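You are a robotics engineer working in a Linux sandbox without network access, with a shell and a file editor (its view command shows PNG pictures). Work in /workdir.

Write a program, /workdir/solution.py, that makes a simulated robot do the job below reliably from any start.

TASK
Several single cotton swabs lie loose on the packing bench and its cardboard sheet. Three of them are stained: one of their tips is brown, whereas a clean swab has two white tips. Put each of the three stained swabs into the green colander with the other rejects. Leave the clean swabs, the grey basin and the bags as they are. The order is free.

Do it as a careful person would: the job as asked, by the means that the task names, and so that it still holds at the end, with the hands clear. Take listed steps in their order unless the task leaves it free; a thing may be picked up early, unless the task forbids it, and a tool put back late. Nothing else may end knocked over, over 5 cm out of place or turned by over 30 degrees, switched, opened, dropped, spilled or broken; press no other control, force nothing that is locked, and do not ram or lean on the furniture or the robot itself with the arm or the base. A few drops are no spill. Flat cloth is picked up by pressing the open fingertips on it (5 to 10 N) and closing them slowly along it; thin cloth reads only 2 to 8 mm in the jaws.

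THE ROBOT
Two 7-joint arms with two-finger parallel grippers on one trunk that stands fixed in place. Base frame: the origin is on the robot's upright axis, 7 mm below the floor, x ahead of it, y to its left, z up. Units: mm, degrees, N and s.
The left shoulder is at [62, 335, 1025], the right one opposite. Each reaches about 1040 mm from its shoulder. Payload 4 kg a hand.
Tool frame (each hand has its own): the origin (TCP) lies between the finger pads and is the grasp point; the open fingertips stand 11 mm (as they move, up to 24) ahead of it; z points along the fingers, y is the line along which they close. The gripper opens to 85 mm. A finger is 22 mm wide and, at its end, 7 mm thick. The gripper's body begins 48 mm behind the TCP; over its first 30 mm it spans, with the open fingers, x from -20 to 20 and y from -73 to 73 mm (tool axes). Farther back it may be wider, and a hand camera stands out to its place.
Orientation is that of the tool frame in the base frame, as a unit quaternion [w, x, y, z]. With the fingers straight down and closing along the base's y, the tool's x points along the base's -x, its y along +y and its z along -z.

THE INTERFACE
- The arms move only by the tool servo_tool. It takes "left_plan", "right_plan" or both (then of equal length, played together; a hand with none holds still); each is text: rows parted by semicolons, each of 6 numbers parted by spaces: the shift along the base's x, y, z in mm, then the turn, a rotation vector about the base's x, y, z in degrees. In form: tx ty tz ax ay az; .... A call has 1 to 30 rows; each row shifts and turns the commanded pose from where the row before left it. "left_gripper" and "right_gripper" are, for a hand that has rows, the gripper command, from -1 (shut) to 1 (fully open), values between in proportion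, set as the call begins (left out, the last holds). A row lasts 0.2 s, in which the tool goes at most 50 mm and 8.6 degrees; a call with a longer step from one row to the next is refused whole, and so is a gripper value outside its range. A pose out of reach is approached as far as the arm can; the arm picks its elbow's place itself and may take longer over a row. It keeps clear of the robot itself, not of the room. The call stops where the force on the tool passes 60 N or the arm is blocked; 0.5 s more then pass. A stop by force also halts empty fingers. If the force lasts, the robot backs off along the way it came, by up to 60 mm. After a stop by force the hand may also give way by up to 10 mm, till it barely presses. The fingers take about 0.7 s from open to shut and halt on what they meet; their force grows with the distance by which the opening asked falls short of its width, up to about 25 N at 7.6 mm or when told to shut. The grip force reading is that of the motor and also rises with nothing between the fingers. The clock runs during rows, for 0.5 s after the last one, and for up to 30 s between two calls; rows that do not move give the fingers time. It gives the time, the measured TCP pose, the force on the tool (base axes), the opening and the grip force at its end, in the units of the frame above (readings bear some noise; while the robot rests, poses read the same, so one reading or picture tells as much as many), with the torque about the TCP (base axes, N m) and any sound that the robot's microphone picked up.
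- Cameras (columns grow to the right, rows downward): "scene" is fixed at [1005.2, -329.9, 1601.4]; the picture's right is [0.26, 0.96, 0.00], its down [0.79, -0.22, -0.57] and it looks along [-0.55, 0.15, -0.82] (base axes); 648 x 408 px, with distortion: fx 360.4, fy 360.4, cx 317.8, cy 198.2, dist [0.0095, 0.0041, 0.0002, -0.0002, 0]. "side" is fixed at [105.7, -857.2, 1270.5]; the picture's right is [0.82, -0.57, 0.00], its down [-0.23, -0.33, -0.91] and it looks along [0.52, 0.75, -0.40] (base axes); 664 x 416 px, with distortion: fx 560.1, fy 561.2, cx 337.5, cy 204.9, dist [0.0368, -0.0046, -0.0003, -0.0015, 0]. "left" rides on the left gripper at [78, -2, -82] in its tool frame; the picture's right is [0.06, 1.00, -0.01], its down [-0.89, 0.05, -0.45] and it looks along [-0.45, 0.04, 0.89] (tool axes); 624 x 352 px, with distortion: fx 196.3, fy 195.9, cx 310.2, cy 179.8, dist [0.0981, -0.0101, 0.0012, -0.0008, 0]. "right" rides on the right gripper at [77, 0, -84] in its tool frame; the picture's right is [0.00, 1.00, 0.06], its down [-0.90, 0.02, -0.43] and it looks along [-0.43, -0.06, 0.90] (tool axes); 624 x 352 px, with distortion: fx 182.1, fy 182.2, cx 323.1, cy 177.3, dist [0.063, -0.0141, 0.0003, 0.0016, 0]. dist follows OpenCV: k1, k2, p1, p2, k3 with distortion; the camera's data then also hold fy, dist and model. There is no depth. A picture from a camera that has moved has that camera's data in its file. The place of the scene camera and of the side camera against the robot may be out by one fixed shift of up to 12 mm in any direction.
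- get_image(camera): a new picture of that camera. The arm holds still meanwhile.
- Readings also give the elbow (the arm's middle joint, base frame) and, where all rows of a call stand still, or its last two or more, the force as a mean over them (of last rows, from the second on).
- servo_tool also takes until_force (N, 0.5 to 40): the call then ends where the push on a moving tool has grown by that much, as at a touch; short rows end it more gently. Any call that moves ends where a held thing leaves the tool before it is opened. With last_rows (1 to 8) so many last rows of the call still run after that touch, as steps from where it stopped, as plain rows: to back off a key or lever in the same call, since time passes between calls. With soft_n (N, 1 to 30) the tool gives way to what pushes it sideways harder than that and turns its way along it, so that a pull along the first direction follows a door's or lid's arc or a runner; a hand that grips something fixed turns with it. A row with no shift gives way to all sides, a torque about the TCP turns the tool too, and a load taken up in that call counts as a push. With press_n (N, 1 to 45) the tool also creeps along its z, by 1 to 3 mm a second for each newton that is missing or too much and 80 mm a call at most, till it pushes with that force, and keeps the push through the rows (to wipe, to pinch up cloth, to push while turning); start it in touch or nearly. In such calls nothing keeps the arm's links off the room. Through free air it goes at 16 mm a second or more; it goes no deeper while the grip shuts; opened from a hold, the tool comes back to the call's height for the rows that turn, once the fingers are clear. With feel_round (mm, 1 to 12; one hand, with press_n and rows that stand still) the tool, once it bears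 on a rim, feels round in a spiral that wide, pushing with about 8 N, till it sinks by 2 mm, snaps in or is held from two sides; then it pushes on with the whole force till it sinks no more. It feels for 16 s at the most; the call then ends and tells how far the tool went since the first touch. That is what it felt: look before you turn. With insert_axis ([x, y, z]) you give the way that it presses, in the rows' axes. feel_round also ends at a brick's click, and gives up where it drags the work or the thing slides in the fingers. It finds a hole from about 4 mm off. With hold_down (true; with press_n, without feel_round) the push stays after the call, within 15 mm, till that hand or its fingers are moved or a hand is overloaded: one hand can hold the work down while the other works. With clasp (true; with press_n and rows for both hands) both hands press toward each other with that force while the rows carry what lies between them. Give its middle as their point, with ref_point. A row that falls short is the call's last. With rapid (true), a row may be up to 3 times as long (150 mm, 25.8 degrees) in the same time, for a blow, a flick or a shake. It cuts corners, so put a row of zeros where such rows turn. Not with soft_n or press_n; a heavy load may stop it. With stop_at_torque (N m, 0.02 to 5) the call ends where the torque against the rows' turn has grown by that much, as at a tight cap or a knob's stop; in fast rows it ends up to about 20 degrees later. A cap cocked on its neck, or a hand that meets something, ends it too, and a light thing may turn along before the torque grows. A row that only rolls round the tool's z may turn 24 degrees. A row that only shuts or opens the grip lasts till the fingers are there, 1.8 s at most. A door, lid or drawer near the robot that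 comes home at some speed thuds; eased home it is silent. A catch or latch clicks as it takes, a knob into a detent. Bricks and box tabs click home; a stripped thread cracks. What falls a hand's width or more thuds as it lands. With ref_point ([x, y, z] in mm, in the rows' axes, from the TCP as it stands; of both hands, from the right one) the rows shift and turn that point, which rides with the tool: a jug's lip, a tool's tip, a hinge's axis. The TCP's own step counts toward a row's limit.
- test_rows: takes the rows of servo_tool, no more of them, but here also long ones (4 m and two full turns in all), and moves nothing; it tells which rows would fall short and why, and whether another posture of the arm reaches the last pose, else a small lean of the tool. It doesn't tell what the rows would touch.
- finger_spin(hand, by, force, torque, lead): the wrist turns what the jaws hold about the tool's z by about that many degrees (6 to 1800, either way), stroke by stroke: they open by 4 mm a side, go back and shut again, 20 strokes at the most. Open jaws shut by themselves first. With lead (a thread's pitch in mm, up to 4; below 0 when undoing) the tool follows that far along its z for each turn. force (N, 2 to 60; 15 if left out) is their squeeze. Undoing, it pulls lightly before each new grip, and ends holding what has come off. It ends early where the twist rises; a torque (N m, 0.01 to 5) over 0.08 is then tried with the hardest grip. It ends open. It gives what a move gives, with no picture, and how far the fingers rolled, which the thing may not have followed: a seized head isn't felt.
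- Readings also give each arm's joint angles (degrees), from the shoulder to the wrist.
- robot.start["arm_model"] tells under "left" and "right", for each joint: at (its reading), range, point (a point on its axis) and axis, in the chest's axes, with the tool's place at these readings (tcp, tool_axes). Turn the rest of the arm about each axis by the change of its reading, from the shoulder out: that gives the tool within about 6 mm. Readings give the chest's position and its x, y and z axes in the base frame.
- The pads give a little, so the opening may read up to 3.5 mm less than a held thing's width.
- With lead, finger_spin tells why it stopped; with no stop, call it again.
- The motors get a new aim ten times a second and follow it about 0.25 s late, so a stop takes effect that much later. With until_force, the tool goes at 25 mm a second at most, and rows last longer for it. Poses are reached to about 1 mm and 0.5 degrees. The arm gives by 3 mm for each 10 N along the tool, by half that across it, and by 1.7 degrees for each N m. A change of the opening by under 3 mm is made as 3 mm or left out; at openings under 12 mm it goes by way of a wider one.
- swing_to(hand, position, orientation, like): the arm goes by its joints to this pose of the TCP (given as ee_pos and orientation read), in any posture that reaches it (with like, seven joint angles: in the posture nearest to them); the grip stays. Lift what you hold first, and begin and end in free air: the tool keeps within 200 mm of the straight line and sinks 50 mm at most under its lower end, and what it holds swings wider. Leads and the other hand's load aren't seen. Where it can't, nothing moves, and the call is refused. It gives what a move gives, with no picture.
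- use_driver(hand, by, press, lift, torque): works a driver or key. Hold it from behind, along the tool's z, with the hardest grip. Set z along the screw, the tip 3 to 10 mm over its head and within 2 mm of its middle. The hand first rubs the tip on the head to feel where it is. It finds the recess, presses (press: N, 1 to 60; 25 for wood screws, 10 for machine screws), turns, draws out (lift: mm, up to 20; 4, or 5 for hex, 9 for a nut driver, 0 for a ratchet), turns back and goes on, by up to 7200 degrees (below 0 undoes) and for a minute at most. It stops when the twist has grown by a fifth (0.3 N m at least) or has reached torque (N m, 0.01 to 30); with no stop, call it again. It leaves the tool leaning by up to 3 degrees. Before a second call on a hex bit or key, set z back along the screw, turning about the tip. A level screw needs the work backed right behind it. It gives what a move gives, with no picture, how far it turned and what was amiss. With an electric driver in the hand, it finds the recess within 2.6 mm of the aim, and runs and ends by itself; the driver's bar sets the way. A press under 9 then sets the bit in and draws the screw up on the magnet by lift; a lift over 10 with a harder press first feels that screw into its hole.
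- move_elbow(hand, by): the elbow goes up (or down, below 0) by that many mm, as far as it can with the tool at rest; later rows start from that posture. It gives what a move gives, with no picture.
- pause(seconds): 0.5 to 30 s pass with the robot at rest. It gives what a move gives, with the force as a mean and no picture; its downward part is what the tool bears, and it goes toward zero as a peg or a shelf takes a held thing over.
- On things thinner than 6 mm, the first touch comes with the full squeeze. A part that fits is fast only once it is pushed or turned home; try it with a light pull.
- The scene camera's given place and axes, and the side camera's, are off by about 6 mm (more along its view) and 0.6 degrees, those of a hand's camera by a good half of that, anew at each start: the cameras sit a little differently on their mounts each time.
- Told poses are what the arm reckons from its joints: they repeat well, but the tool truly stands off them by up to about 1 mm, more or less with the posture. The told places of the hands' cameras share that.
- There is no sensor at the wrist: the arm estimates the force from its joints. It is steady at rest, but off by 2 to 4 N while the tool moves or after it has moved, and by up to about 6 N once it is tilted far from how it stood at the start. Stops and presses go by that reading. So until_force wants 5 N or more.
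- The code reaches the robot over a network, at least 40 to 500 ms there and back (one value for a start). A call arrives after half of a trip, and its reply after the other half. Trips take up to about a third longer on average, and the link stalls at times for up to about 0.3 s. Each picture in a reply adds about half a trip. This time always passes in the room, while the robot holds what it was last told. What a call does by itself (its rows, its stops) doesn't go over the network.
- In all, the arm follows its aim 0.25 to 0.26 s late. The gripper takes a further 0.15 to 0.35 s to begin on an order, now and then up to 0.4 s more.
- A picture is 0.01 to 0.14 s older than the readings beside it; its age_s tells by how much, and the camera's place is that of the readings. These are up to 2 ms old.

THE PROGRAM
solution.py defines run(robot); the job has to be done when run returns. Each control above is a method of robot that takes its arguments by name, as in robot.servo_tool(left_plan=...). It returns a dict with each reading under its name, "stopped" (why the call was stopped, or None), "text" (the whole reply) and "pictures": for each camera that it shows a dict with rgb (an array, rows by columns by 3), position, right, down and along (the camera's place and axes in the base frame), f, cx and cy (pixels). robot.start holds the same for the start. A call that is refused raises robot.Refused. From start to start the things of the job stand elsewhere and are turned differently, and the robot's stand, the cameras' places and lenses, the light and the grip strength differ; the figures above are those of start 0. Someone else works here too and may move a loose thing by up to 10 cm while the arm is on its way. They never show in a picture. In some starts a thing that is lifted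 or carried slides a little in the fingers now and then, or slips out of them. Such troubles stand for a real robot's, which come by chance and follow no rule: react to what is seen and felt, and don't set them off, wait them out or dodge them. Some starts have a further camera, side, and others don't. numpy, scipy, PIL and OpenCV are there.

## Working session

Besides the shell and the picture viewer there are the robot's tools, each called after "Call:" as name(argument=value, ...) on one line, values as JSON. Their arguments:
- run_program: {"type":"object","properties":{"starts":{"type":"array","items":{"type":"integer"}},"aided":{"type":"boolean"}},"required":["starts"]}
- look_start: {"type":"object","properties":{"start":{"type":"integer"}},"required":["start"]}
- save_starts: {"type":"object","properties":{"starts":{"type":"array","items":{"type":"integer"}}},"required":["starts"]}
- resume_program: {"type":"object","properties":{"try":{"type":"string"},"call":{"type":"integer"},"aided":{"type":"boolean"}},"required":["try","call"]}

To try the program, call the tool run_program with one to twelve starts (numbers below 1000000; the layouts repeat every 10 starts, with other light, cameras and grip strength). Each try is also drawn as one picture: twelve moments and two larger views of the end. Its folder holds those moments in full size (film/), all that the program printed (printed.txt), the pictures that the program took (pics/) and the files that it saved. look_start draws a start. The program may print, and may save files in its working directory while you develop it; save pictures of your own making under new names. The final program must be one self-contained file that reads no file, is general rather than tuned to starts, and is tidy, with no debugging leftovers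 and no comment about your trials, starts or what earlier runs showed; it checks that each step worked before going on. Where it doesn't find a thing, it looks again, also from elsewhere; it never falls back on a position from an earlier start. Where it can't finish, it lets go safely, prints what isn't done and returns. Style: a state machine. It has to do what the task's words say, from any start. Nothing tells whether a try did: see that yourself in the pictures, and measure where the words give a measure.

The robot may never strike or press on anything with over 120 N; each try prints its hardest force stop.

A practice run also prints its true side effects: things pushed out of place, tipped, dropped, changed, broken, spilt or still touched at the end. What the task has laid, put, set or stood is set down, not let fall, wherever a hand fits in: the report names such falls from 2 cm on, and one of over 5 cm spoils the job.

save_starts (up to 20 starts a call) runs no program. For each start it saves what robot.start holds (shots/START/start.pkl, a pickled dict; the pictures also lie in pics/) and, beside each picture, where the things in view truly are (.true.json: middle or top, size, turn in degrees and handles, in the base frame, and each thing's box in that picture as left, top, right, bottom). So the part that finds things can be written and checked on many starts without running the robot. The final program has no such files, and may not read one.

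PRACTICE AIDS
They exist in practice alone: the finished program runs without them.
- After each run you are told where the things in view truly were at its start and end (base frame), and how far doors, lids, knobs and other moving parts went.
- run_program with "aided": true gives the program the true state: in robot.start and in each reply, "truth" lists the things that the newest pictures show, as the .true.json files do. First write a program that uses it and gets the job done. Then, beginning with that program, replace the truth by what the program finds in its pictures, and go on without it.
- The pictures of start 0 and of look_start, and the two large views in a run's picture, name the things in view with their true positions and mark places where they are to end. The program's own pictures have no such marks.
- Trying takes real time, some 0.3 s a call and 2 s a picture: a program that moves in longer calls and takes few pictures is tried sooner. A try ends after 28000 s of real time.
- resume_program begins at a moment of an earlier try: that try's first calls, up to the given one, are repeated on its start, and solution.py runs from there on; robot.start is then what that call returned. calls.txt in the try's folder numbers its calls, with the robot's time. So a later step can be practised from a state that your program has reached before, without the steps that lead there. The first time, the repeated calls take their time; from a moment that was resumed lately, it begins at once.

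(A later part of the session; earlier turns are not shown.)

```bash
cd /workdir && for s in 42 44; do echo == $s; grep -v '^  seen.*False False' runs/005_start$s/printed.txt | grep -v LOOK | cut -c1-330 | head -130; done
```

```text
== 42
STATE prepare
    3.4 left True [ 420.8  463.6 1059.7] [ 0.2 -0.6 -0.3] 85.2 [-0.2, 0.4, -0.2] [0, 11, 26, 93, -5, 78, 141]  
    11.8 right True [ 447.5 -171.4 1001.1] [-0.2 -0.3 -0.3] 85.2 [-0.2, -1.9, 0.1] [28, 2, 8, 120, -4, 32, 7]  
    15.2 right True [ 447.6 -171.5 1001.2] [-0.1 -0.4 -0.2] 0.0 [-0.4, -1.7, 0.1] [28, 2, 8, 120, -4, 32, 7]  
STATE find_bench
    16.1 right True [ 447.6 -171.5 1001.2] [-0.1 -0.4 -0.2] 0.0 [-0.5, -1.8, 0.0] [28, 2, 8, 120, -4, 32, 7]  
STATE measure_room
    19.6 right True [355.6  -9.6 890.1] [ 0.2 -0.2  0.2] 0.0 [-1.3, -2.7, 0.9] [46, 17, -1, 129, 0, 8, 1]  
    22.8 right True [579.3  40.1 889.7] [ 1.  -0.1 -0.2] 0.0 [0.4, -0.7, -1.3] [35, 37, 0, 91, -2, 26, 2]  
    26.1 right True [ 729.9 -168.9  890.5] [ 0.2 -0.7  0.6] 0.0 [-3.5, -2.1, 0.9] [16, 43, 5, 79, -7, 32, 6]  
    29.4 right True [ 728.1 -381.6  890. ] [-0.4 -0.5  0.1] 0.0 [0.3, -0.5, -0.7] [-1, 41, 7, 84, -10, 30, 8]  
    32.3 right True [ 538.6 -301.   890.4] [-0.3  0.2  0.5] 0.0 [-1.0, -0.4, 1.7] [5, 21, 3, 121, -8, 12, 9]  
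    35.2 right True [ 398.8 -185.3  890.1] [-0.4 -0.6  0.2] 0.0 [0.1, -2.1, 0.1] [22, 10, 0, 137, -3, 10, 5]  
camera error [-1.8 -1.8 -1.8 -1.2 -1.2 -1.2 -1.2 -1.2 -1.2 -1.2 -1.2 -1.2 -1.2 -1.2 -1.2 -1.2 -1.2 -1.2 -1.2 -1.2 -1.2 -1.2 -1.2]
edge 904.82886 -49.0 -109.5
edge 650.72784 -138.5 -148.5
wall 0.6215901034414514 741.0
basin 0.9440602
edge 937.921 -49.0 -106.5
edge 637.9966 -138.5 -139.5
wall 0.5985850288912102 738.0
basin 0.9322502
ROOM 703.5361702127659 Room(bench=713.4514312079411, colander=Drum(top=array([360. ,  12.9, 769.7]), radius=73.72000000000001), basin=Drum(top=array([544. , -35.1, 785.5]), radius=105.0), wall=Edge(point=array([ 763.8, -614. ,  713.5]), yaw=-49.0), posts=[], edges=[Edge(point=array([279.6, -57. , 713.5]), yaw=-49.0), Edge(point=
  seen [ 576. -313.  716.] -117 True True wood 0.22 shine 0.35 over 0.00 tan 0.19 c0 0.01 c1 0.02 dB 0.70 dR 0.47 yel 0.25 rg 0.17 out 0.15
  seen [ 757. -247.  716.] -159 True True wood 0.14 shine 0.32 over 0.00 tan 0.22 c0 0.01 c1 0.03 dB 0.81 dR 0.36 yel 0.31 rg 0.18 out 0.30
  seen [ 756. -247.  716.] -160 True True wood 0.11 shine 0.28 over 0.00 tan 0.24 c0 0.01 c1 0.03 dB 0.73 dR 0.35 yel 0.33 rg 0.21 out 0.20
  seen [ 818. -487.  716.] 178 True True wood 0.18 shine 0.31 over 0.00 tan 0.24 c0 0.01 c1 0.03 dB 0.80 dR 0.41 yel 0.35 rg 0.23 out 0.22
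  seen [ 755. -248.  716.] -159 True True wood 0.14 shine 0.33 over 0.00 tan 0.17 c0 0.01 c1 0.02 dB 0.63 dR 0.29 yel 0.28 rg 0.22 out 0.27
  seen [ 816. -487.  716.] 179 True True wood 0.17 shine 0.37 over 0.00 tan 0.18 c0 0.01 c1 0.02 dB 0.74 dR 0.34 yel 0.25 rg 0.21 out 0.33
  seen [ 755. -251.  716.] -160 True True wood 0.09 shine 0.26 over 0.00 tan 0.21 c0 0.01 c1 0.02 dB 0.87 dR 0.49 yel 0.32 rg 0.21 out 0.53
  seen [ 819. -487.  716.] -180 True True wood 0.14 shine 0.37 over 0.00 tan 0.20 c0 0.01 c1 0.02 dB 0.88 dR 0.40 yel 0.28 rg 0.21 out 0.43
  seen [ 576. -315.  716.] -115 True True wood 0.17 shine 0.33 over 0.00 tan 0.14 c0 0.02 c1 0.02 dB 0.71 dR 0.46 yel 0.23 rg 0.17 out 0.30
  seen [ 754. -249.  716.] -158 True True wood 0.13 shine 0.29 over 0.00 tan 0.17 c0 0.01 c1 0.01 dB 0.77 dR 0.38 yel 0.28 rg 0.21 out 0.41
  seen [ 576. -314.  716.] -116 True True wood 0.22 shine 0.39 over 0.00 tan 0.16 c0 0.01 c1 0.02 dB 0.70 dR 0.40 yel 0.25 rg 0.18 out 0.26
  seen [ 821. -487.  716.] -180 True True wood 0.16 shine 0.40 over 0.00 tan 0.21 c0 0.02 c1 0.02 dB 0.90 dR 0.38 yel 0.31 rg 0.20 out 0.40
  seen [ 756. -247.  716.] -158 True True wood 0.14 shine 0.34 over 0.07 tan 0.17 c0 0.01 c1 0.02 dB 0.82 dR 0.38 yel 0.27 rg 0.18 out 0.43
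STATE choose
STATE inspect
    48.6 right True [ 550.8 -365.5  799.3] [-0.1 -0.1 -0.5] 20.0 [-1.8, 0.6, -0.6] [-39, 47, -33, 102, 3, 32, 77]  
  near [ 538.2 -182.8  716. ] 152 False False wood 0.28 shine 0.47 over 0.00 tan 0.33 c0 0.02 c1 0.04 dB -0.02 dR -0.11 yel -0.02 rg -0.03 out -0.90
  near [ 789.1 -410.7  716. ] -71 False False wood 0.26 shine 0.38 over 0.00 tan 0.24 c0 0.02 c1 0.04 dB 0.00 dR -0.04 yel 0.00 rg 0.04 out -0.40
  near [ 815.2 -482.9  716. ] -180 True True wood 0.21 shine 0.36 over 0.00 tan 0.28 c0 0.01 c1 0.03 dB 0.86 dR 0.35 yel 0.37 rg 0.21 out 0.40
  near [ 573.7 -311.4  716. ] -115 True True wood 0.19 shine 0.30 over 0.00 tan 0.17 c0 0.02 c1 0.02 dB 0.56 dR 0.41 yel 0.27 rg 0.16 out 0.17
  near [ 753.3 -244.6  716. ] -158 True True wood 0.15 shine 0.29 over 0.00 tan 0.21 c0 0.02 c1 0.02 dB 0.77 dR 0.38 yel 0.36 rg 0.22 out 0.36
  near [ 406.6 -201.2  716. ] 133 False False wood 0.11 shine 0.09 over 0.00 tan 0.10 c0 0.06 c1 0.12 dB 0.25 dR 0.06 yel 0.19 rg 0.09 out -0.05
  grasp Grasp(pose=Pose(tip=array([ 573.7, -311.4,  713.5]), yaw=65.0, pitch=22), opening=20.0, choice=(0, 22, 0)) 9.679472444807384
STATE straddle
    51.1 right True [ 573.  -312.6  779.1] [-0.1  0.  -0.7] 20.0 [-0.7, -1.8, -1.3] [-30, 49, -31, 100, 4, 29, 72]  
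    52.2 right True [ 573.  -312.7  753.5] [-0.1 -0.1 -0.3] 20.0 [-0.5, -1.6, -0.6] [-30, 52, -30, 101, 4, 26, 72]  
    54.8 right False [ 572.9 -313.4  742. ] [-0.2 -0.8 16.2] 20.0 [-1.3, -2.6, 0.6] [-30, 54, -30, 101, 5, 24, 73] stopped in row 9 (right hand): the force on the tool changed by as much as  
  between (array([0., 0., 0.]), True, {'wood': 0.34027243, 'shine': 0.38512498, 'over': 0.0027861595, 'tan': 0.2901005744934082, 'c0': 0.03774309, 'c1': 0.042053223, 'dB': 0.565608, 'dR': 0.2907877, 'yel': 0.3240232467651367, 'rg': 0.12551498413085938, 'out': 0.1638993}) touch 2.1739565302543724
STATE pinch
    56.9 right True [ 573.1 -313.   741.9] [0.2 0.4 1.4] 2.0 [-1.9, -3.3, 3.6] [-30, 54, -30, 101, 5, 24, 73]  
    58.2 right True [ 572.3 -312.9  771.8] [-0.6  0.5 -0.2] 2.0 [-0.7, -1.3, -2.9] [-30, 50, -31, 101, 4, 28, 72]  
STATE carry
    62.8 right True [359.2  12.1 822.6] [ 0.1  0.3 -0.7] 2.0 [0.3, -0.2, -1.4] [49, 29, 2, 126, -21, 4, 22]  
STATE aim
  rim Drum(top=array([359.2,  13.4, 769.7]), radius=73.72000000000001) 0.6183728
STATE lay
    66.9 right True [359.5  11.8 797. ] [ 0.4 -0.   0.7] 2.0 [-0.1, -1.0, 0.7] [46, 33, -2, 127, -21, -2, 23]  
  rim Drum(top=array([358.9,  12.9, 769.7]), radius=73.72000000000001) 0.5925938
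    70.0 right True [359.4  11.9 796.8] [0.3 0.1 0.5] 14.0 [-0.2, -0.8, 0.5] [46, 33, -2, 127, -21, -2, 23]  
    71.7 right True [358.6  11.8 852.2] [-0.5 -0.   0.2] 14.0 [-0.4, -0.7, -2.0] [53, 24, 6, 124, -20, 10, 21]  
STATE choose
STATE inspect
    76.4 right True [ 701.4 -268.5  800.1] [-0.2  0.3  0.3] 20.0 [-0.6, -0.8, 0.4] [5, 48, 5, 87, -24, 26, 39]  
  near [ 817.4 -485.2  716. ] 179 True True wood 0.26 shine 0.34 over 0.00 tan 0.28 c0 0.01 c1 0.04 dB 0.70 dR 0.42 yel 0.38 rg 0.22 out 0.23
  near [ 789.9 -411.7  716. ] -71 False False wood 0.22 shine 0.37 over 0.00 tan 0.21 c0 0.02 c1 0.02 dB -0.00 dR -0.08 yel -0.01 rg -0.01 out -0.37
  near [ 755.2 -247.4  716. ] -159 True True wood 0.14 shine 0.31 over 0.00 tan 0.22 c0 0.02 c1 0.02 dB 0.62 dR 0.41 yel 0.32 rg 0.22 out 0.31
  grasp Grasp(pose=Pose(tip=array([ 755.2, -247.4,  713.5]), yaw=21.00000000000001, pitch=22), opening=20.0, choice=(0, 22, 0)) inf
STATE straddle
    78.5 right True [ 754.  -246.8  782.4] [0.1 1.1 0.4] 20.0 [-0.4, -0.3, 1.6] [8, 55, 8, 74, -23, 32, 34]  
    79.7 right True [ 753.2 -247.1  755.7] [-0.7  0.8 -0.3] 20.0 [-0.3, -1.0, 2.4] [7, 57, 6, 75, -24, 29, 35]  
    82.7 right False [ 753.6 -247.3  741.9] [-0.3  0.6 13.9] 20.0 [-0.6, -0.4, 1.1] [7, 58, 6, 75, -24, 28, 36] stopped in row 11 (right hand): the force on the tool changed by as much as 
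  between (array([-0.4,  0.9,  0. ]), True, {'wood': 0.3215356, 'shine': 0.36071098, 'over': 0.0, 'tan': 0.24381732940673828, 'c0': 0.02758646, 'c1': 0.17261934, 'dB': 0.43531942, 'dR': 0.2214446, 'yel': 0.2840399742126465, 'rg': 0.10750198364257812, 'out': 0.13459003}) touch 2.079672576938151
STATE pinch
    84.8 right True [ 754.1 -246.9  741.9] [0.5 0.4 1.5] 2.0 [-1.1, -0.2, 3.7] [7, 58, 6, 75, -24, 27, 36]  
    86.1 right True [ 753.1 -247.1  771.7] [-0.5  0.2 -0.2] 2.0 [1.0, -0.8, 0.3] [7, 56, 6, 75, -23, 30, 34]  
STATE carry
    92.7 right True [365.2   6.3 823.2] [ 0.1 -0.2  0. ] 2.0 [0.8, -2.0, -0.8] [49, 29, 2, 126, -31, 4, 33]  
STATE aim
  rim Drum(top=array([360. ,  13.6, 769.7]), radius=73.72000000000001) 0.619404
STATE lay
    97.0 right True [365.3   6.3 795.8] [ 0.2 -0.2 -0.4] 2.0 [-1.6, 0.1, -0.5] [44, 33, -4, 127, -31, -2, 34]  
  rim Drum(top=array([359.1,  13.6, 769.7]), radius=73.72000000000001) 0.59356385
    99.7 right True [365.2   6.5 796.1] [ 0.1 -0.  -0.1] 14.0 [-1.6, 0.3, -0.3] [44, 33, -4, 127, -31, -2, 34]  
    101.6 right True [365.1   7.1 852.1] [-0.   0.6  0.2] 14.0 [-0.1, -1.5, -0.8] [56, 25, 11, 124, -33, 11, 35]  
STATE choose
STATE inspect
    107.6 right True [ 763.2 -487.1  800.7] [-0.4 -0.1  0.9] 20.0 [-1.4, -1.4, 2.1] [-6, 56, 20, 69, -36, 39, 39]  
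  near [ 789.7 -414.3  716. ] -71 False False wood 0.20 shine 0.35 over 0.00 tan 0.20 c0 0.02 c1 0.02 dB 0.02 dR -0.08 yel 0.01 rg 0.00 out -0.32
  near [ 817.  -486.5  716. ] -180 True True wood 0.18 shine 0.36 over 0.00 tan 0.22 c0 0.01 c1 0.02 dB 0.59 dR 0.35 yel 0.30 rg 0.18 out 0.20
  grasp Grasp(pose=Pose(tip=array([ 817. , -486.5,  713.5]), yaw=-8.881784197001252e-15, pitch=22), opening=20.0, choice=(0, 22, 0)) 19.499999999999993
STATE straddle
    109.9 right True [ 814.8 -485.9  782.7] [-0.8  0.6  0.8] 20.0 [-0.7, -0.6, -0.2] [-5, 65, 23, 54, -36, 46, 33]  
    111.0 right True [ 815.2 -485.9  756.3] [-0.4  0.6  0.4] 20.0 [-1.4, 1.3, 1.2] [-5, 67, 22, 54, -37, 44, 34]  
    114.2 right False [ 815.2 -485.7  741.9] [-0.4  0.8 14. ] 20.0 [-0.9, 0.5, 1.2] [-6, 68, 22, 54, -37, 42, 34] stopped in row 12 (right hand): the force on the tool changed by as much as 
  between (array([0., 0., 0.]), True, {'wood': 0.34783077, 'shine': 0.42977113, 'over': 0.010509014, 'tan': 0.2666153907775879, 'c0': 0.027260303, 'c1': 0.17576647, 'dB': 0.5516491, 'dR': 0.24191856, 'yel': 0.31963491439819336, 'rg': 0.11877870559692383, 'out': 0.14184433}) touch 2.0724557686654634
STATE pinch
    116.3 right True [ 815.7 -485.6  741.8] [0.5 0.1 1.4] 2.0 [-0.9, 0.9, 3.9] [-6, 68, 22, 54, -37, 42, 34]  
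    117.6 right True [ 814.8 -485.6  770.7] [-0.4  0.1 -1.2] 2.0 [0.9, 0.1, 1.3] [-5, 65, 22, 54, -36, 45, 33]  
STATE carry
    124.4 right True [383.4 -34.9 823.4] [0.3 0.8 0.2] 2.0 [-0.7, -1.8, -1.3] [37, 28, -3, 128, -44, 3, 53]  
    126.1 right True [352.4  18.6 823. ] [ 0.1  0.2 -0.2] 2.0 [0.1, -2.0, -0.7] [56, 29, 8, 126, -46, 5, 44]  
STATE aim
  rim Drum(top=array([358.9,  13.3, 769.7]), radius=73.72000000000001) 0.6189836
STATE lay
    130.2 right True [352.2  18.3 796.2] [-0.1 -0.1  0. ] 2.0 [0.3, -1.8, -0.3] [48, 33, -3, 127, -46, -2, 45]  
  rim Drum(top=array([359.2,  13.6, 769.7]), radius=73.72000000000001) 0.5964851
    132.9 right True [352.3  18.3 796.3] [ 0.  -0.1  0.1] 14.0 [0.2, -2.0, -0.4] [48, 33, -3, 127, -46, -2, 45]  
    134.7 right True [352.5  19.1 852.5] [0.2 0.7 0.6] 14.0 [0.7, -1.6, -1.2] [67, 25, 22, 125, -46, 13, 45]  
STATE choose
STATE survey
    135.8 right True [355.3  -9.4 890.3] [-0.1  0.   0.5] 0.0 [-1.7, 0.0, 1.5] [67, 18, 24, 129, -44, 12, 44]  
    138.9 right True [578.9  39.6 889.7] [ 0.6 -0.6 -0.1] 0.0 [-1.0, -2.4, -0.1] [56, 40, 34, 92, -43, 33, 35]  
    142.3 right True [ 730.6 -168.9  889.9] [ 0.9 -0.7  0.1] 0.0 [1.1, -3.1, -0.4] [34, 47, 38, 80, -45, 41, 32]  
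    145.4 right True [ 729.2 -381.7  890.2] [ 0.7 -0.6  0.4] 0.0 [1.8, 0.2, 1.5] [18, 45, 41, 84, -49, 40, 37]  
    148.3 right True [ 539.4 -300.9  890.2] [0.5 0.3 0.4] 0.0 [1.1, -1.7, 2.1] [29, 23, 34, 122, -52, 18, 50]  
    151.2 right True [ 399.3 -184.2  889.8] [ 0.1  0.5 -0. ] 0.0 [-0.4, -2.9, 1.7] [52, 11, 35, 137, -40, 13, 42]  
STATE finish
    158.5 right True [ 399.5 -184.4  889.8] [ 0.3  0.3 -0. ] 0.0 [-0.3, -2.8, 1.9] [52, 11, 35, 137, -40, 13, 42]  
    160.4 right True [ 448.2 -171.8 1001.8] [ 0.5 -0.7  0.4] 0.0 [-0.3, -1.2, 0.8] [70, 2, 51, 121, -7, 33, 11]  
STATE report
Done: the stained swabs are in the colander, and none is left on the bench.
== 44
STATE prepare
    3.4 left True [ 420.1  464.1 1098.8] [ 0.6 -0.6  0.1] 85.2 [1.6, -0.2, -0.8] [-18, 10, 4, 86, -1, 84, 149]  
    11.0 right True [ 447.7 -171.  1001.4] [0.  0.1 0. ] 85.2 [1.6, -0.3, 0.4] [20, 2, -1, 120, -3, 32, 6]  
    14.4 right True [ 447.7 -170.9 1001.5] [0.  0.2 0.1] 0.0 [1.5, -0.3, 0.3] [20, 2, -1, 120, -3, 32, 6]  
STATE find_bench
    15.3 right True [ 447.7 -170.9 1001.5] [0.  0.2 0.1] 0.0 [1.7, -0.4, 0.4] [20, 2, -1, 120, -3, 32, 6]  
STATE measure_room
    18.6 right True [357.3  -1.9 909.3] [-0.2  0.6 -0.3] 0.0 [2.2, -0.8, 1.6] [42, 15, -7, 126, 9, 13, -8]  
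    21.4 right True [580.8  47.6 909.4] [ 0.3  0.5 -0.2] 0.0 [1.6, -1.1, 0.9] [32, 36, -5, 88, 6, 30, -4]  
    24.5 right True [ 731.5 -161.8  908.8] [-0.3 -0.5 -0.8] 0.0 [0.8, -1.0, -0.5] [13, 42, -2, 77, 2, 35, -1]  
    27.4 right True [ 730.7 -374.5  908.8] [ 0.1 -0.3 -0.8] 0.0 [1.6, -1.3, -0.1] [-3, 39, 1, 82, -2, 33, 1]  
    30.0 right True [ 540.7 -294.5  909.5] [-0.3 -0.2 -0.1] 0.0 [1.6, -0.5, -1.2] [3, 19, -1, 119, 0, 16, 0]  
    32.6 right True [ 400.7 -177.8  909.5] [-0.   0.2 -0.1] 0.0 [2.2, -0.9, 0.0] [18, 8, -6, 136, 4, 12, -4]  
camera error [-1.2 -1.2 -1.2 -1.2 -1.2 -1.5 -1.2 -1.2 -1.2 -1.2 -1.5 -1.5 -1.2 -1.2 -1.2 -1.2 -1.5 -1.2 -1.2 -1.2 -1.5 -1.5 -1.5]
edge 1047.4121 -49.0 -109.5
edge 604.42206 -139.0 -145.5
wall 0.39999999699892697 744.0
basin 0.94632715
edge 1046.6718 -49.0 -109.5
edge 605.07855 -139.0 -145.5
wall 0.3999999938187776 723.0
basin 0.9461232
ROOM 723.1666666666667 Room(bench=724.1587221003713, colander=Drum(top=array([399.8,  36.2, 781.6]), radius=75.24000000000001), basin=Drum(top=array([583.8, -11.8, 796.2]), radius=105.0), wall=Edge(point=array([ 791.5, -581.3,  724.2]), yaw=-49.0), posts=[], edges=[Edge(point=array([317.1, -35.7, 724.2]), yaw=-49.0), Edge(point=
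  seen [ 635. -310.  727.] -98 True False wood 0.26 shine 0.41 over 0.00 tan 0.11 c0 0.02 c1 0.02 dB 0.48 dR 0.44 yel 0.14 rg 0.07 out 0.01
  seen [ 792. -225.  727.] -159 True True wood 0.19 shine 0.41 over 0.00 tan 0.21 c0 0.01 c1 0.04 dB 0.71 dR 0.37 yel 0.27 rg 0.11 out 0.17
  seen [ 793. -227.  727.] -159 True True wood 0.19 shine 0.47 over 0.00 tan 0.13 c0 0.02 c1 0.02 dB 0.67 dR 0.43 yel 0.16 rg 0.08 out 0.20
  seen [ 796. -507.  727.] -37 True True wood 0.18 shine 0.40 over 0.00 tan 0.21 c0 0.01 c1 0.04 dB 0.85 dR 0.50 yel 0.28 rg 0.11 out 0.28
  seen [ 795. -509.  727.] -36 True False wood 0.23 shine 0.46 over 0.00 tan 0.14 c0 0.02 c1 0.03 dB 0.56 dR 0.56 yel 0.18 rg 0.08 out 0.07
  seen [ 794. -226.  727.] -160 True True wood 0.12 shine 0.31 over 0.00 tan 0.14 c0 0.01 c1 0.03 dB 0.84 dR 0.55 yel 0.23 rg 0.11 out 0.40
  seen [ 635. -311.  727.] -98 True False wood 0.16 shine 0.45 over 0.00 tan 0.08 c0 0.02 c1 0.02 dB 0.44 dR 0.41 yel 0.13 rg 0.07 out -0.03
  seen [ 795. -508.  727.] -36 True False wood 0.21 shine 0.43 over 0.00 tan 0.14 c0 0.02 c1 0.02 dB 0.48 dR 0.54 yel 0.15 rg 0.06 out 0.05
  seen [ 794. -226.  727.] -159 True True wood 0.17 shine 0.36 over -0.00 tan 0.15 c0 0.02 c1 0.02 dB 0.79 dR 0.41 yel 0.24 rg 0.12 out 0.35
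  seen [ 634. -311.  727.] -98 True False wood 0.37 shine 0.53 over 0.00 tan 0.12 c0 0.02 c1 0.02 dB 0.56 dR 0.46 yel 0.15 rg 0.08 out 0.01
STATE choose
STATE inspect
    46.2 right True [ 739.8 -247.6  810.4] [-0.1  0.  -0.1] 19.9 [2.6, -0.9, -1.7] [-1, 51, -10, 77, 3, 31, 16]  
  near [ 841.5 -315.1  726.7] -128 False False wood 0.37 shine 0.55 over 0.00 tan 0.16 c0 0.02 c1 0.03 dB 0.03 dR -0.16 yel 0.00 rg 0.01 out -0.51
  near [ 792.6 -228.1  726.7] -160 True True wood 0.16 shine 0.41 over 0.00 tan 0.17 c0 0.02 c1 0.03 dB 0.81 dR 0.48 yel 0.26 rg 0.12 out 0.36
  grasp Grasp(pose=Pose(tip=array([ 792.6, -228.1,  724.2]), yaw=20.000000000000014, pitch=22), opening=20.0, choice=(0, 22, 0)) inf
STATE straddle
    48.3 right True [ 791.5 -227.9  790.2] [ 0.2  0.7 -0.3] 19.9 [1.8, -1.7, -0.4] [2, 59, -8, 63, 3, 37, 14]  
    49.3 right True [ 791.8 -228.2  764.5] [ 0.5  0.4 -0. ] 19.9 [2.5, -1.0, 0.9] [2, 61, -8, 64, 3, 34, 14]  
    52.0 right False [ 791.3 -228.1  753. ] [-0.   0.5 16.5] 19.9 [2.7, 0.0, 1.7] [2, 62, -8, 64, 3, 33, 14] stopped in row 10 (right hand): the force on the tool changed by as much as 
  between (array([ 0.3, -0.9,  0. ]), True, {'wood': 0.34535265, 'shine': 0.422872, 'over': 0.0, 'tan': 0.2631092071533203, 'c0': 0.027794361, 'c1': 0.10096359, 'dB': 0.76850176, 'dR': 0.39830828, 'yel': 0.3272714614868164, 'rg': 0.13274812698364258, 'out': 0.2712478}) touch 2.4703821965881616
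STATE pinch
    53.9 right True [ 791.7 -227.3  752.9] [0.4 0.8 1.4] 1.9 [2.6, 0.6, 3.4] [2, 62, -8, 64, 3, 33, 14]  
    55.1 right True [ 791.4 -228.6  783.1] [ 0.1 -0.5  0.1] 1.9 [2.2, 0.0, -0.7] [2, 60, -8, 63, 2, 36, 14]  
STATE carry
    61.1 right True [399.   34.9 835.3] [ 0.2 -0.3 -0.1] 1.9 [1.9, -0.9, 0.4] [47, 30, 0, 117, 0, 10, 0]  
STATE aim
  rim Drum(top=array([400.9,  35.9, 781.6]), radius=74.48) 0.6348129
STATE lay
    65.0 right True [399.1  34.6 808.6] [ 0.3 -0.6  0.2] 1.9 [0.8, 0.4, 0.5] [47, 34, 0, 118, 0, 6, 0]  
  rim Drum(top=array([400.6,  35.6, 781.6]), radius=74.48) 0.60847205
    67.4 right True [399.2  34.6 808.9] [ 0.4 -0.6  0.5] 13.9 [0.9, 0.5, 0.6] [47, 34, 0, 118, 0, 6, 0]  
    69.0 right True [399.2  35.1 864. ] [ 0.4 -0.1  1. ] 13.9 [2.7, -1.2, -0.1] [47, 27, 0, 116, 0, 15, 0]  
STATE choose
STATE inspect
    74.7 right True [ 730.6 -457.3  810.3] [ 1.3 -0.2  0.4] 19.9 [1.5, -0.4, -1.9] [18, 53, 34, 92, -19, 10, -23]  
  near [ 794.8 -510.8  726.7] -36 True True wood 0.25 shine 0.50 over 0.00 tan 0.17 c0 0.02 c1 0.03 dB 0.67 dR 0.54 yel 0.22 rg 0.10 out 0.10
  near [ 842.5 -315.6  726.7] 54 False False wood 0.19 shine 0.44 over 0.00 tan 0.17 c0 0.02 c1 0.02 dB 0.19 dR -0.03 yel -0.00 rg 0.02 out -0.28
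  grasp Grasp(pose=Pose(tip=array([ 794.8, -510.8,  724.2]), yaw=-36.0, pitch=37), opening=20.0, choice=(0, 37, 0)) 17.482969781075717
STATE straddle
    76.7 right True [ 790.5 -507.6  792.2] [ 0.8 -0.5 -0.2] 19.9 [2.0, -1.3, -2.9] [8, 60, 30, 76, -18, 16, -20]  
    77.8 right True [ 790.3 -507.7  766.9] [ 0.6 -0.6  0.5] 19.9 [3.0, -0.7, -1.0] [8, 62, 29, 77, -18, 13, -20]  
    80.7 right False [ 790.4 -507.8  752.5] [ 0.7 -0.7 14.1] 19.9 [2.9, 0.3, 0.1] [8, 64, 29, 76, -19, 12, -20] stopped in row 11 (right hand): the force on the tool changed by as much as 
  between (array([-1.4, -0.2,  0. ]), True, {'wood': 0.42538977, 'shine': 0.52359253, 'over': 0.0, 'tan': 0.1938323974609375, 'c0': 0.041023254, 'c1': 0.06566048, 'dB': 0.6999769, 'dR': 0.40013313, 'yel': 0.16451740264892578, 'rg': 0.043213844299316406, 'out': 0.012844026}) touch 2.5673687399123537
STATE pinch
    82.5 right True [ 790.8 -508.2  752.4] [ 0.4 -0.4  1.4] 1.9 [3.2, 0.0, 1.7] [8, 64, 29, 77, -19, 12, -21]  
    83.7 right True [ 789.6 -507.1  782.5] [-0.8  0.7  0.1] 1.9 [2.1, 0.3, -1.8] [8, 60, 29, 77, -18, 15, -20]  
STATE carry
    90.4 right True [415.2   5.6 834.4] [-0.5  0.7 -0.4] 1.9 [2.3, -1.6, 0.4] [48, 31, 2, 133, -14, -22, 5]  
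    91.4 right True [400.6  25.3 834.8] [-0.7  0.4 -0. ] 1.9 [1.9, -1.3, -0.1] [54, 32, 4, 132, -19, -21, 5]  
STATE aim
  rim Drum(top=array([401. ,  35. , 781.6]), radius=75.24000000000001) 0.58964235
STATE lay
    95.3 right True [400.7  24.9 808.4] [-0.6 -0.   0.6] 1.9 [2.5, -1.2, 1.8] [53, 36, 2, 133, -17, -27, 4]  
  rim Drum(top=array([401.1,  35.3, 781.6]), radius=75.24000000000001) 0.59435093
    97.7 right True [400.6  24.8 808.2] [-0.7 -0.1  0.4] 13.9 [2.6, -1.3, 1.8] [53, 36, 2, 133, -17, -27, 4]  
    99.3 right True [401.   25.2 862.8] [-0.3  0.3  0.4] 13.9 [2.8, -2.1, -0.1] [57, 27, 7, 131, -21, -15, 8]  
STATE choose
STATE survey
    100.8 right True [357.2  -1.6 900.9] [-0.3  0.9  0.3] 0.0 [2.3, -0.9, -0.6] [55, 16, 9, 127, -14, 12, 14]  
    103.6 right True [580.2  47.1 900.3] [-0.3  0.  -0.3] 0.0 [0.7, -0.9, 0.5] [43, 37, 11, 89, -15, 29, 12]  
    106.8 right True [ 731.2 -161.4  900.6] [-0.6 -0.1  0. ] 0.0 [2.2, -0.9, -0.6] [23, 43, 16, 78, -20, 36, 14]  
    109.7 right True [ 730.4 -374.6  900.9] [-0.2 -0.4  0.3] 0.0 [1.6, -2.0, -1.5] [7, 41, 19, 83, -24, 34, 18]  
    112.3 right True [ 540.2 -294.4  901. ] [-0.8 -0.1  0.4] 0.0 [0.7, -1.4, -1.3] [16, 20, 15, 120, -21, 15, 20]  
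    114.9 right True [ 400.3 -177.9  900.4] [-0.7  0.  -0.2] 0.0 [2.7, -2.0, -0.4] [35, 9, 13, 136, -12, 11, 12]  
  seen [ 635. -312.  727.] -98 True False wood 0.23 shine 0.48 over 0.00 tan 0.09 c0 0.02 c1 0.02 dB 0.57 dR 0.45 yel 0.17 rg 0.09 out 0.07
  seen [ 634. -311.  727.] -99 True False wood 0.31 shine 0.53 over 0.00 tan 0.14 c0 0.02 c1 0.03 dB 0.58 dR 0.52 yel 0.14 rg 0.08 out 0.05
STATE choose
STATE inspect
    124.7 right True [ 624.7 -367.1  810.3] [-0.6  0.1 -0.2] 19.9 [1.8, -1.3, 1.6] [-28, 53, -23, 78, -5, 53, 97]  
  near [ 839.  -315.   726.7] -127 False False wood 0.39 shine 0.54 over 0.00 tan 0.20 c0 0.02 c1 0.03 dB -0.01 dR -0.13 yel 0.00 rg -0.00 out -0.52
  near [ 574.8 -160.4  726.7] 151 False False wood 0.33 shine 0.50 over 0.00 tan 0.29 c0 0.02 c1 0.03 dB -0.03 dR -0.11 yel 0.00 rg -0.00 out -0.91
  near [ 632.2 -312.8  726.7] -98 True True wood 0.21 shine 0.41 over 0.00 tan 0.14 c0 0.02 c1 0.02 dB 0.68 dR 0.46 yel 0.23 rg 0.11 out 0.17
  grasp Grasp(pose=Pose(tip=array([ 632.2, -312.8,  724.2]), yaw=82.0, pitch=22), opening=20.0, choice=(0, 22, 0)) 17.300254690625344
STATE straddle
    126.5 right True [ 631.3 -314.4  792.7] [-0.7 -0.2 -0.3] 19.9 [2.5, -2.0, 0.0] [-22, 54, -23, 80, -5, 49, 94]  
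    127.5 right True [ 631.3 -314.4  766.9] [-0.7 -0.2 -0.1] 19.9 [0.9, -1.4, 2.1] [-23, 56, -23, 80, -5, 46, 95]  
    130.3 right False [ 631.  -314.9  752.9] [-1.  -0.7 13.9] 19.9 [1.2, -0.5, 1.9] [-22, 58, -23, 80, -4, 45, 95] stopped in row 11 (right hand): the force on the tool changed by as much as 
  between (array([ 0.9, -1.1,  0. ]), True, {'wood': 0.38260746, 'shine': 0.5007926, 'over': 0.0, 'tan': 0.2668180465698242, 'c0': 0.02934885, 'c1': 0.07049799, 'dB': 0.5732975, 'dR': 0.24184275, 'yel': 0.30974769592285156, 'rg': 0.12768316268920898, 'out': 0.11076957}) touch 2.364986900138433
STATE pinch
    132.1 right True [ 631.2 -314.7  752.8] [0.2 0.2 1.4] 1.9 [0.9, 0.4, 5.0] [-22, 58, -23, 80, -4, 45, 95]  
    133.3 right True [ 631.9 -314.9  783.1] [0.9 0.  0.2] 1.9 [1.1, 0.4, 0.4] [-23, 55, -23, 80, -5, 48, 94]  
STATE carry
    138.0 right True [393.7  40.9 835.3] [ 0.3  0.8 -0. ] 1.9 [2.6, -2.2, -0.3] [54, 30, 9, 117, -23, 12, 21]  
STATE aim
  rim Drum(top=array([400.1,  35.3, 781.6]), radius=75.24000000000001) 0.63154525
STATE lay
    141.8 right True [394.   40.2 808.7] [0.6 0.1 0.4] 1.9 [0.7, -1.5, 1.4] [52, 34, 5, 118, -24, 7, 22]  
  rim Drum(top=array([400.8,  35.6, 781.6]), radius=74.48) 0.6057725
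    144.3 right True [394.   40.5 809.1] [0.6 0.4 0.8] 13.9 [0.7, -1.5, 1.4] [52, 34, 5, 118, -24, 7, 22]  
    145.9 right True [394.3  41.1 863.3] [0.9 1.  0.4] 13.9 [0.8, -1.1, -0.9] [59, 27, 15, 116, -26, 17, 23]  
STATE choose
STATE survey
    147.1 right True [357.3  -2.1 901.1] [-0.2  0.4  0.5] 0.0 [2.3, -1.0, 0.5] [60, 16, 16, 127, -24, 13, 24]  
    149.9 right True [580.9  47.5 900.5] [ 0.4  0.4 -0.1] 0.0 [0.9, -0.6, 0.4] [48, 38, 19, 89, -24, 31, 19]  
    153.0 right True [ 732.7 -160.8  900.3] [ 0.9  0.5 -0.3] 0.0 [0.5, -2.2, 0.3] [27, 44, 24, 77, -28, 38, 20]  
    155.8 right True [ 730.9 -373.9  900.8] [0.3 0.3 0.2] 0.0 [0.9, -1.3, -2.2] [11, 42, 26, 83, -32, 36, 23]  
    158.4 right True [ 540.7 -293.6  901.1] [-0.3  0.7  0.5] 0.0 [3.2, -1.9, -1.3] [22, 21, 22, 120, -31, 16, 30]  
    161.1 right True [ 400.5 -177.8  901. ] [-0.5  0.1  0.4] 0.0 [2.2, -2.3, -1.0] [44, 9, 23, 136, -19, 12, 19]  
STATE finish
    168.2 right True [ 401.  -177.7  901.1] [-0.   0.2  0.5] 0.0 [2.2, -2.2, -0.7] [43, 9, 22, 136, -20, 12, 20]  
    169.8 right True [ 448.2 -171.5 1001.8] [ 0.5 -0.4  0.4] 0.0 [2.1, -1.8, -1.4] [48, 2, 29, 120, -6, 33, 10]  
STATE report
Done: the stained swabs are in the colander, and none is left on the bench.
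```

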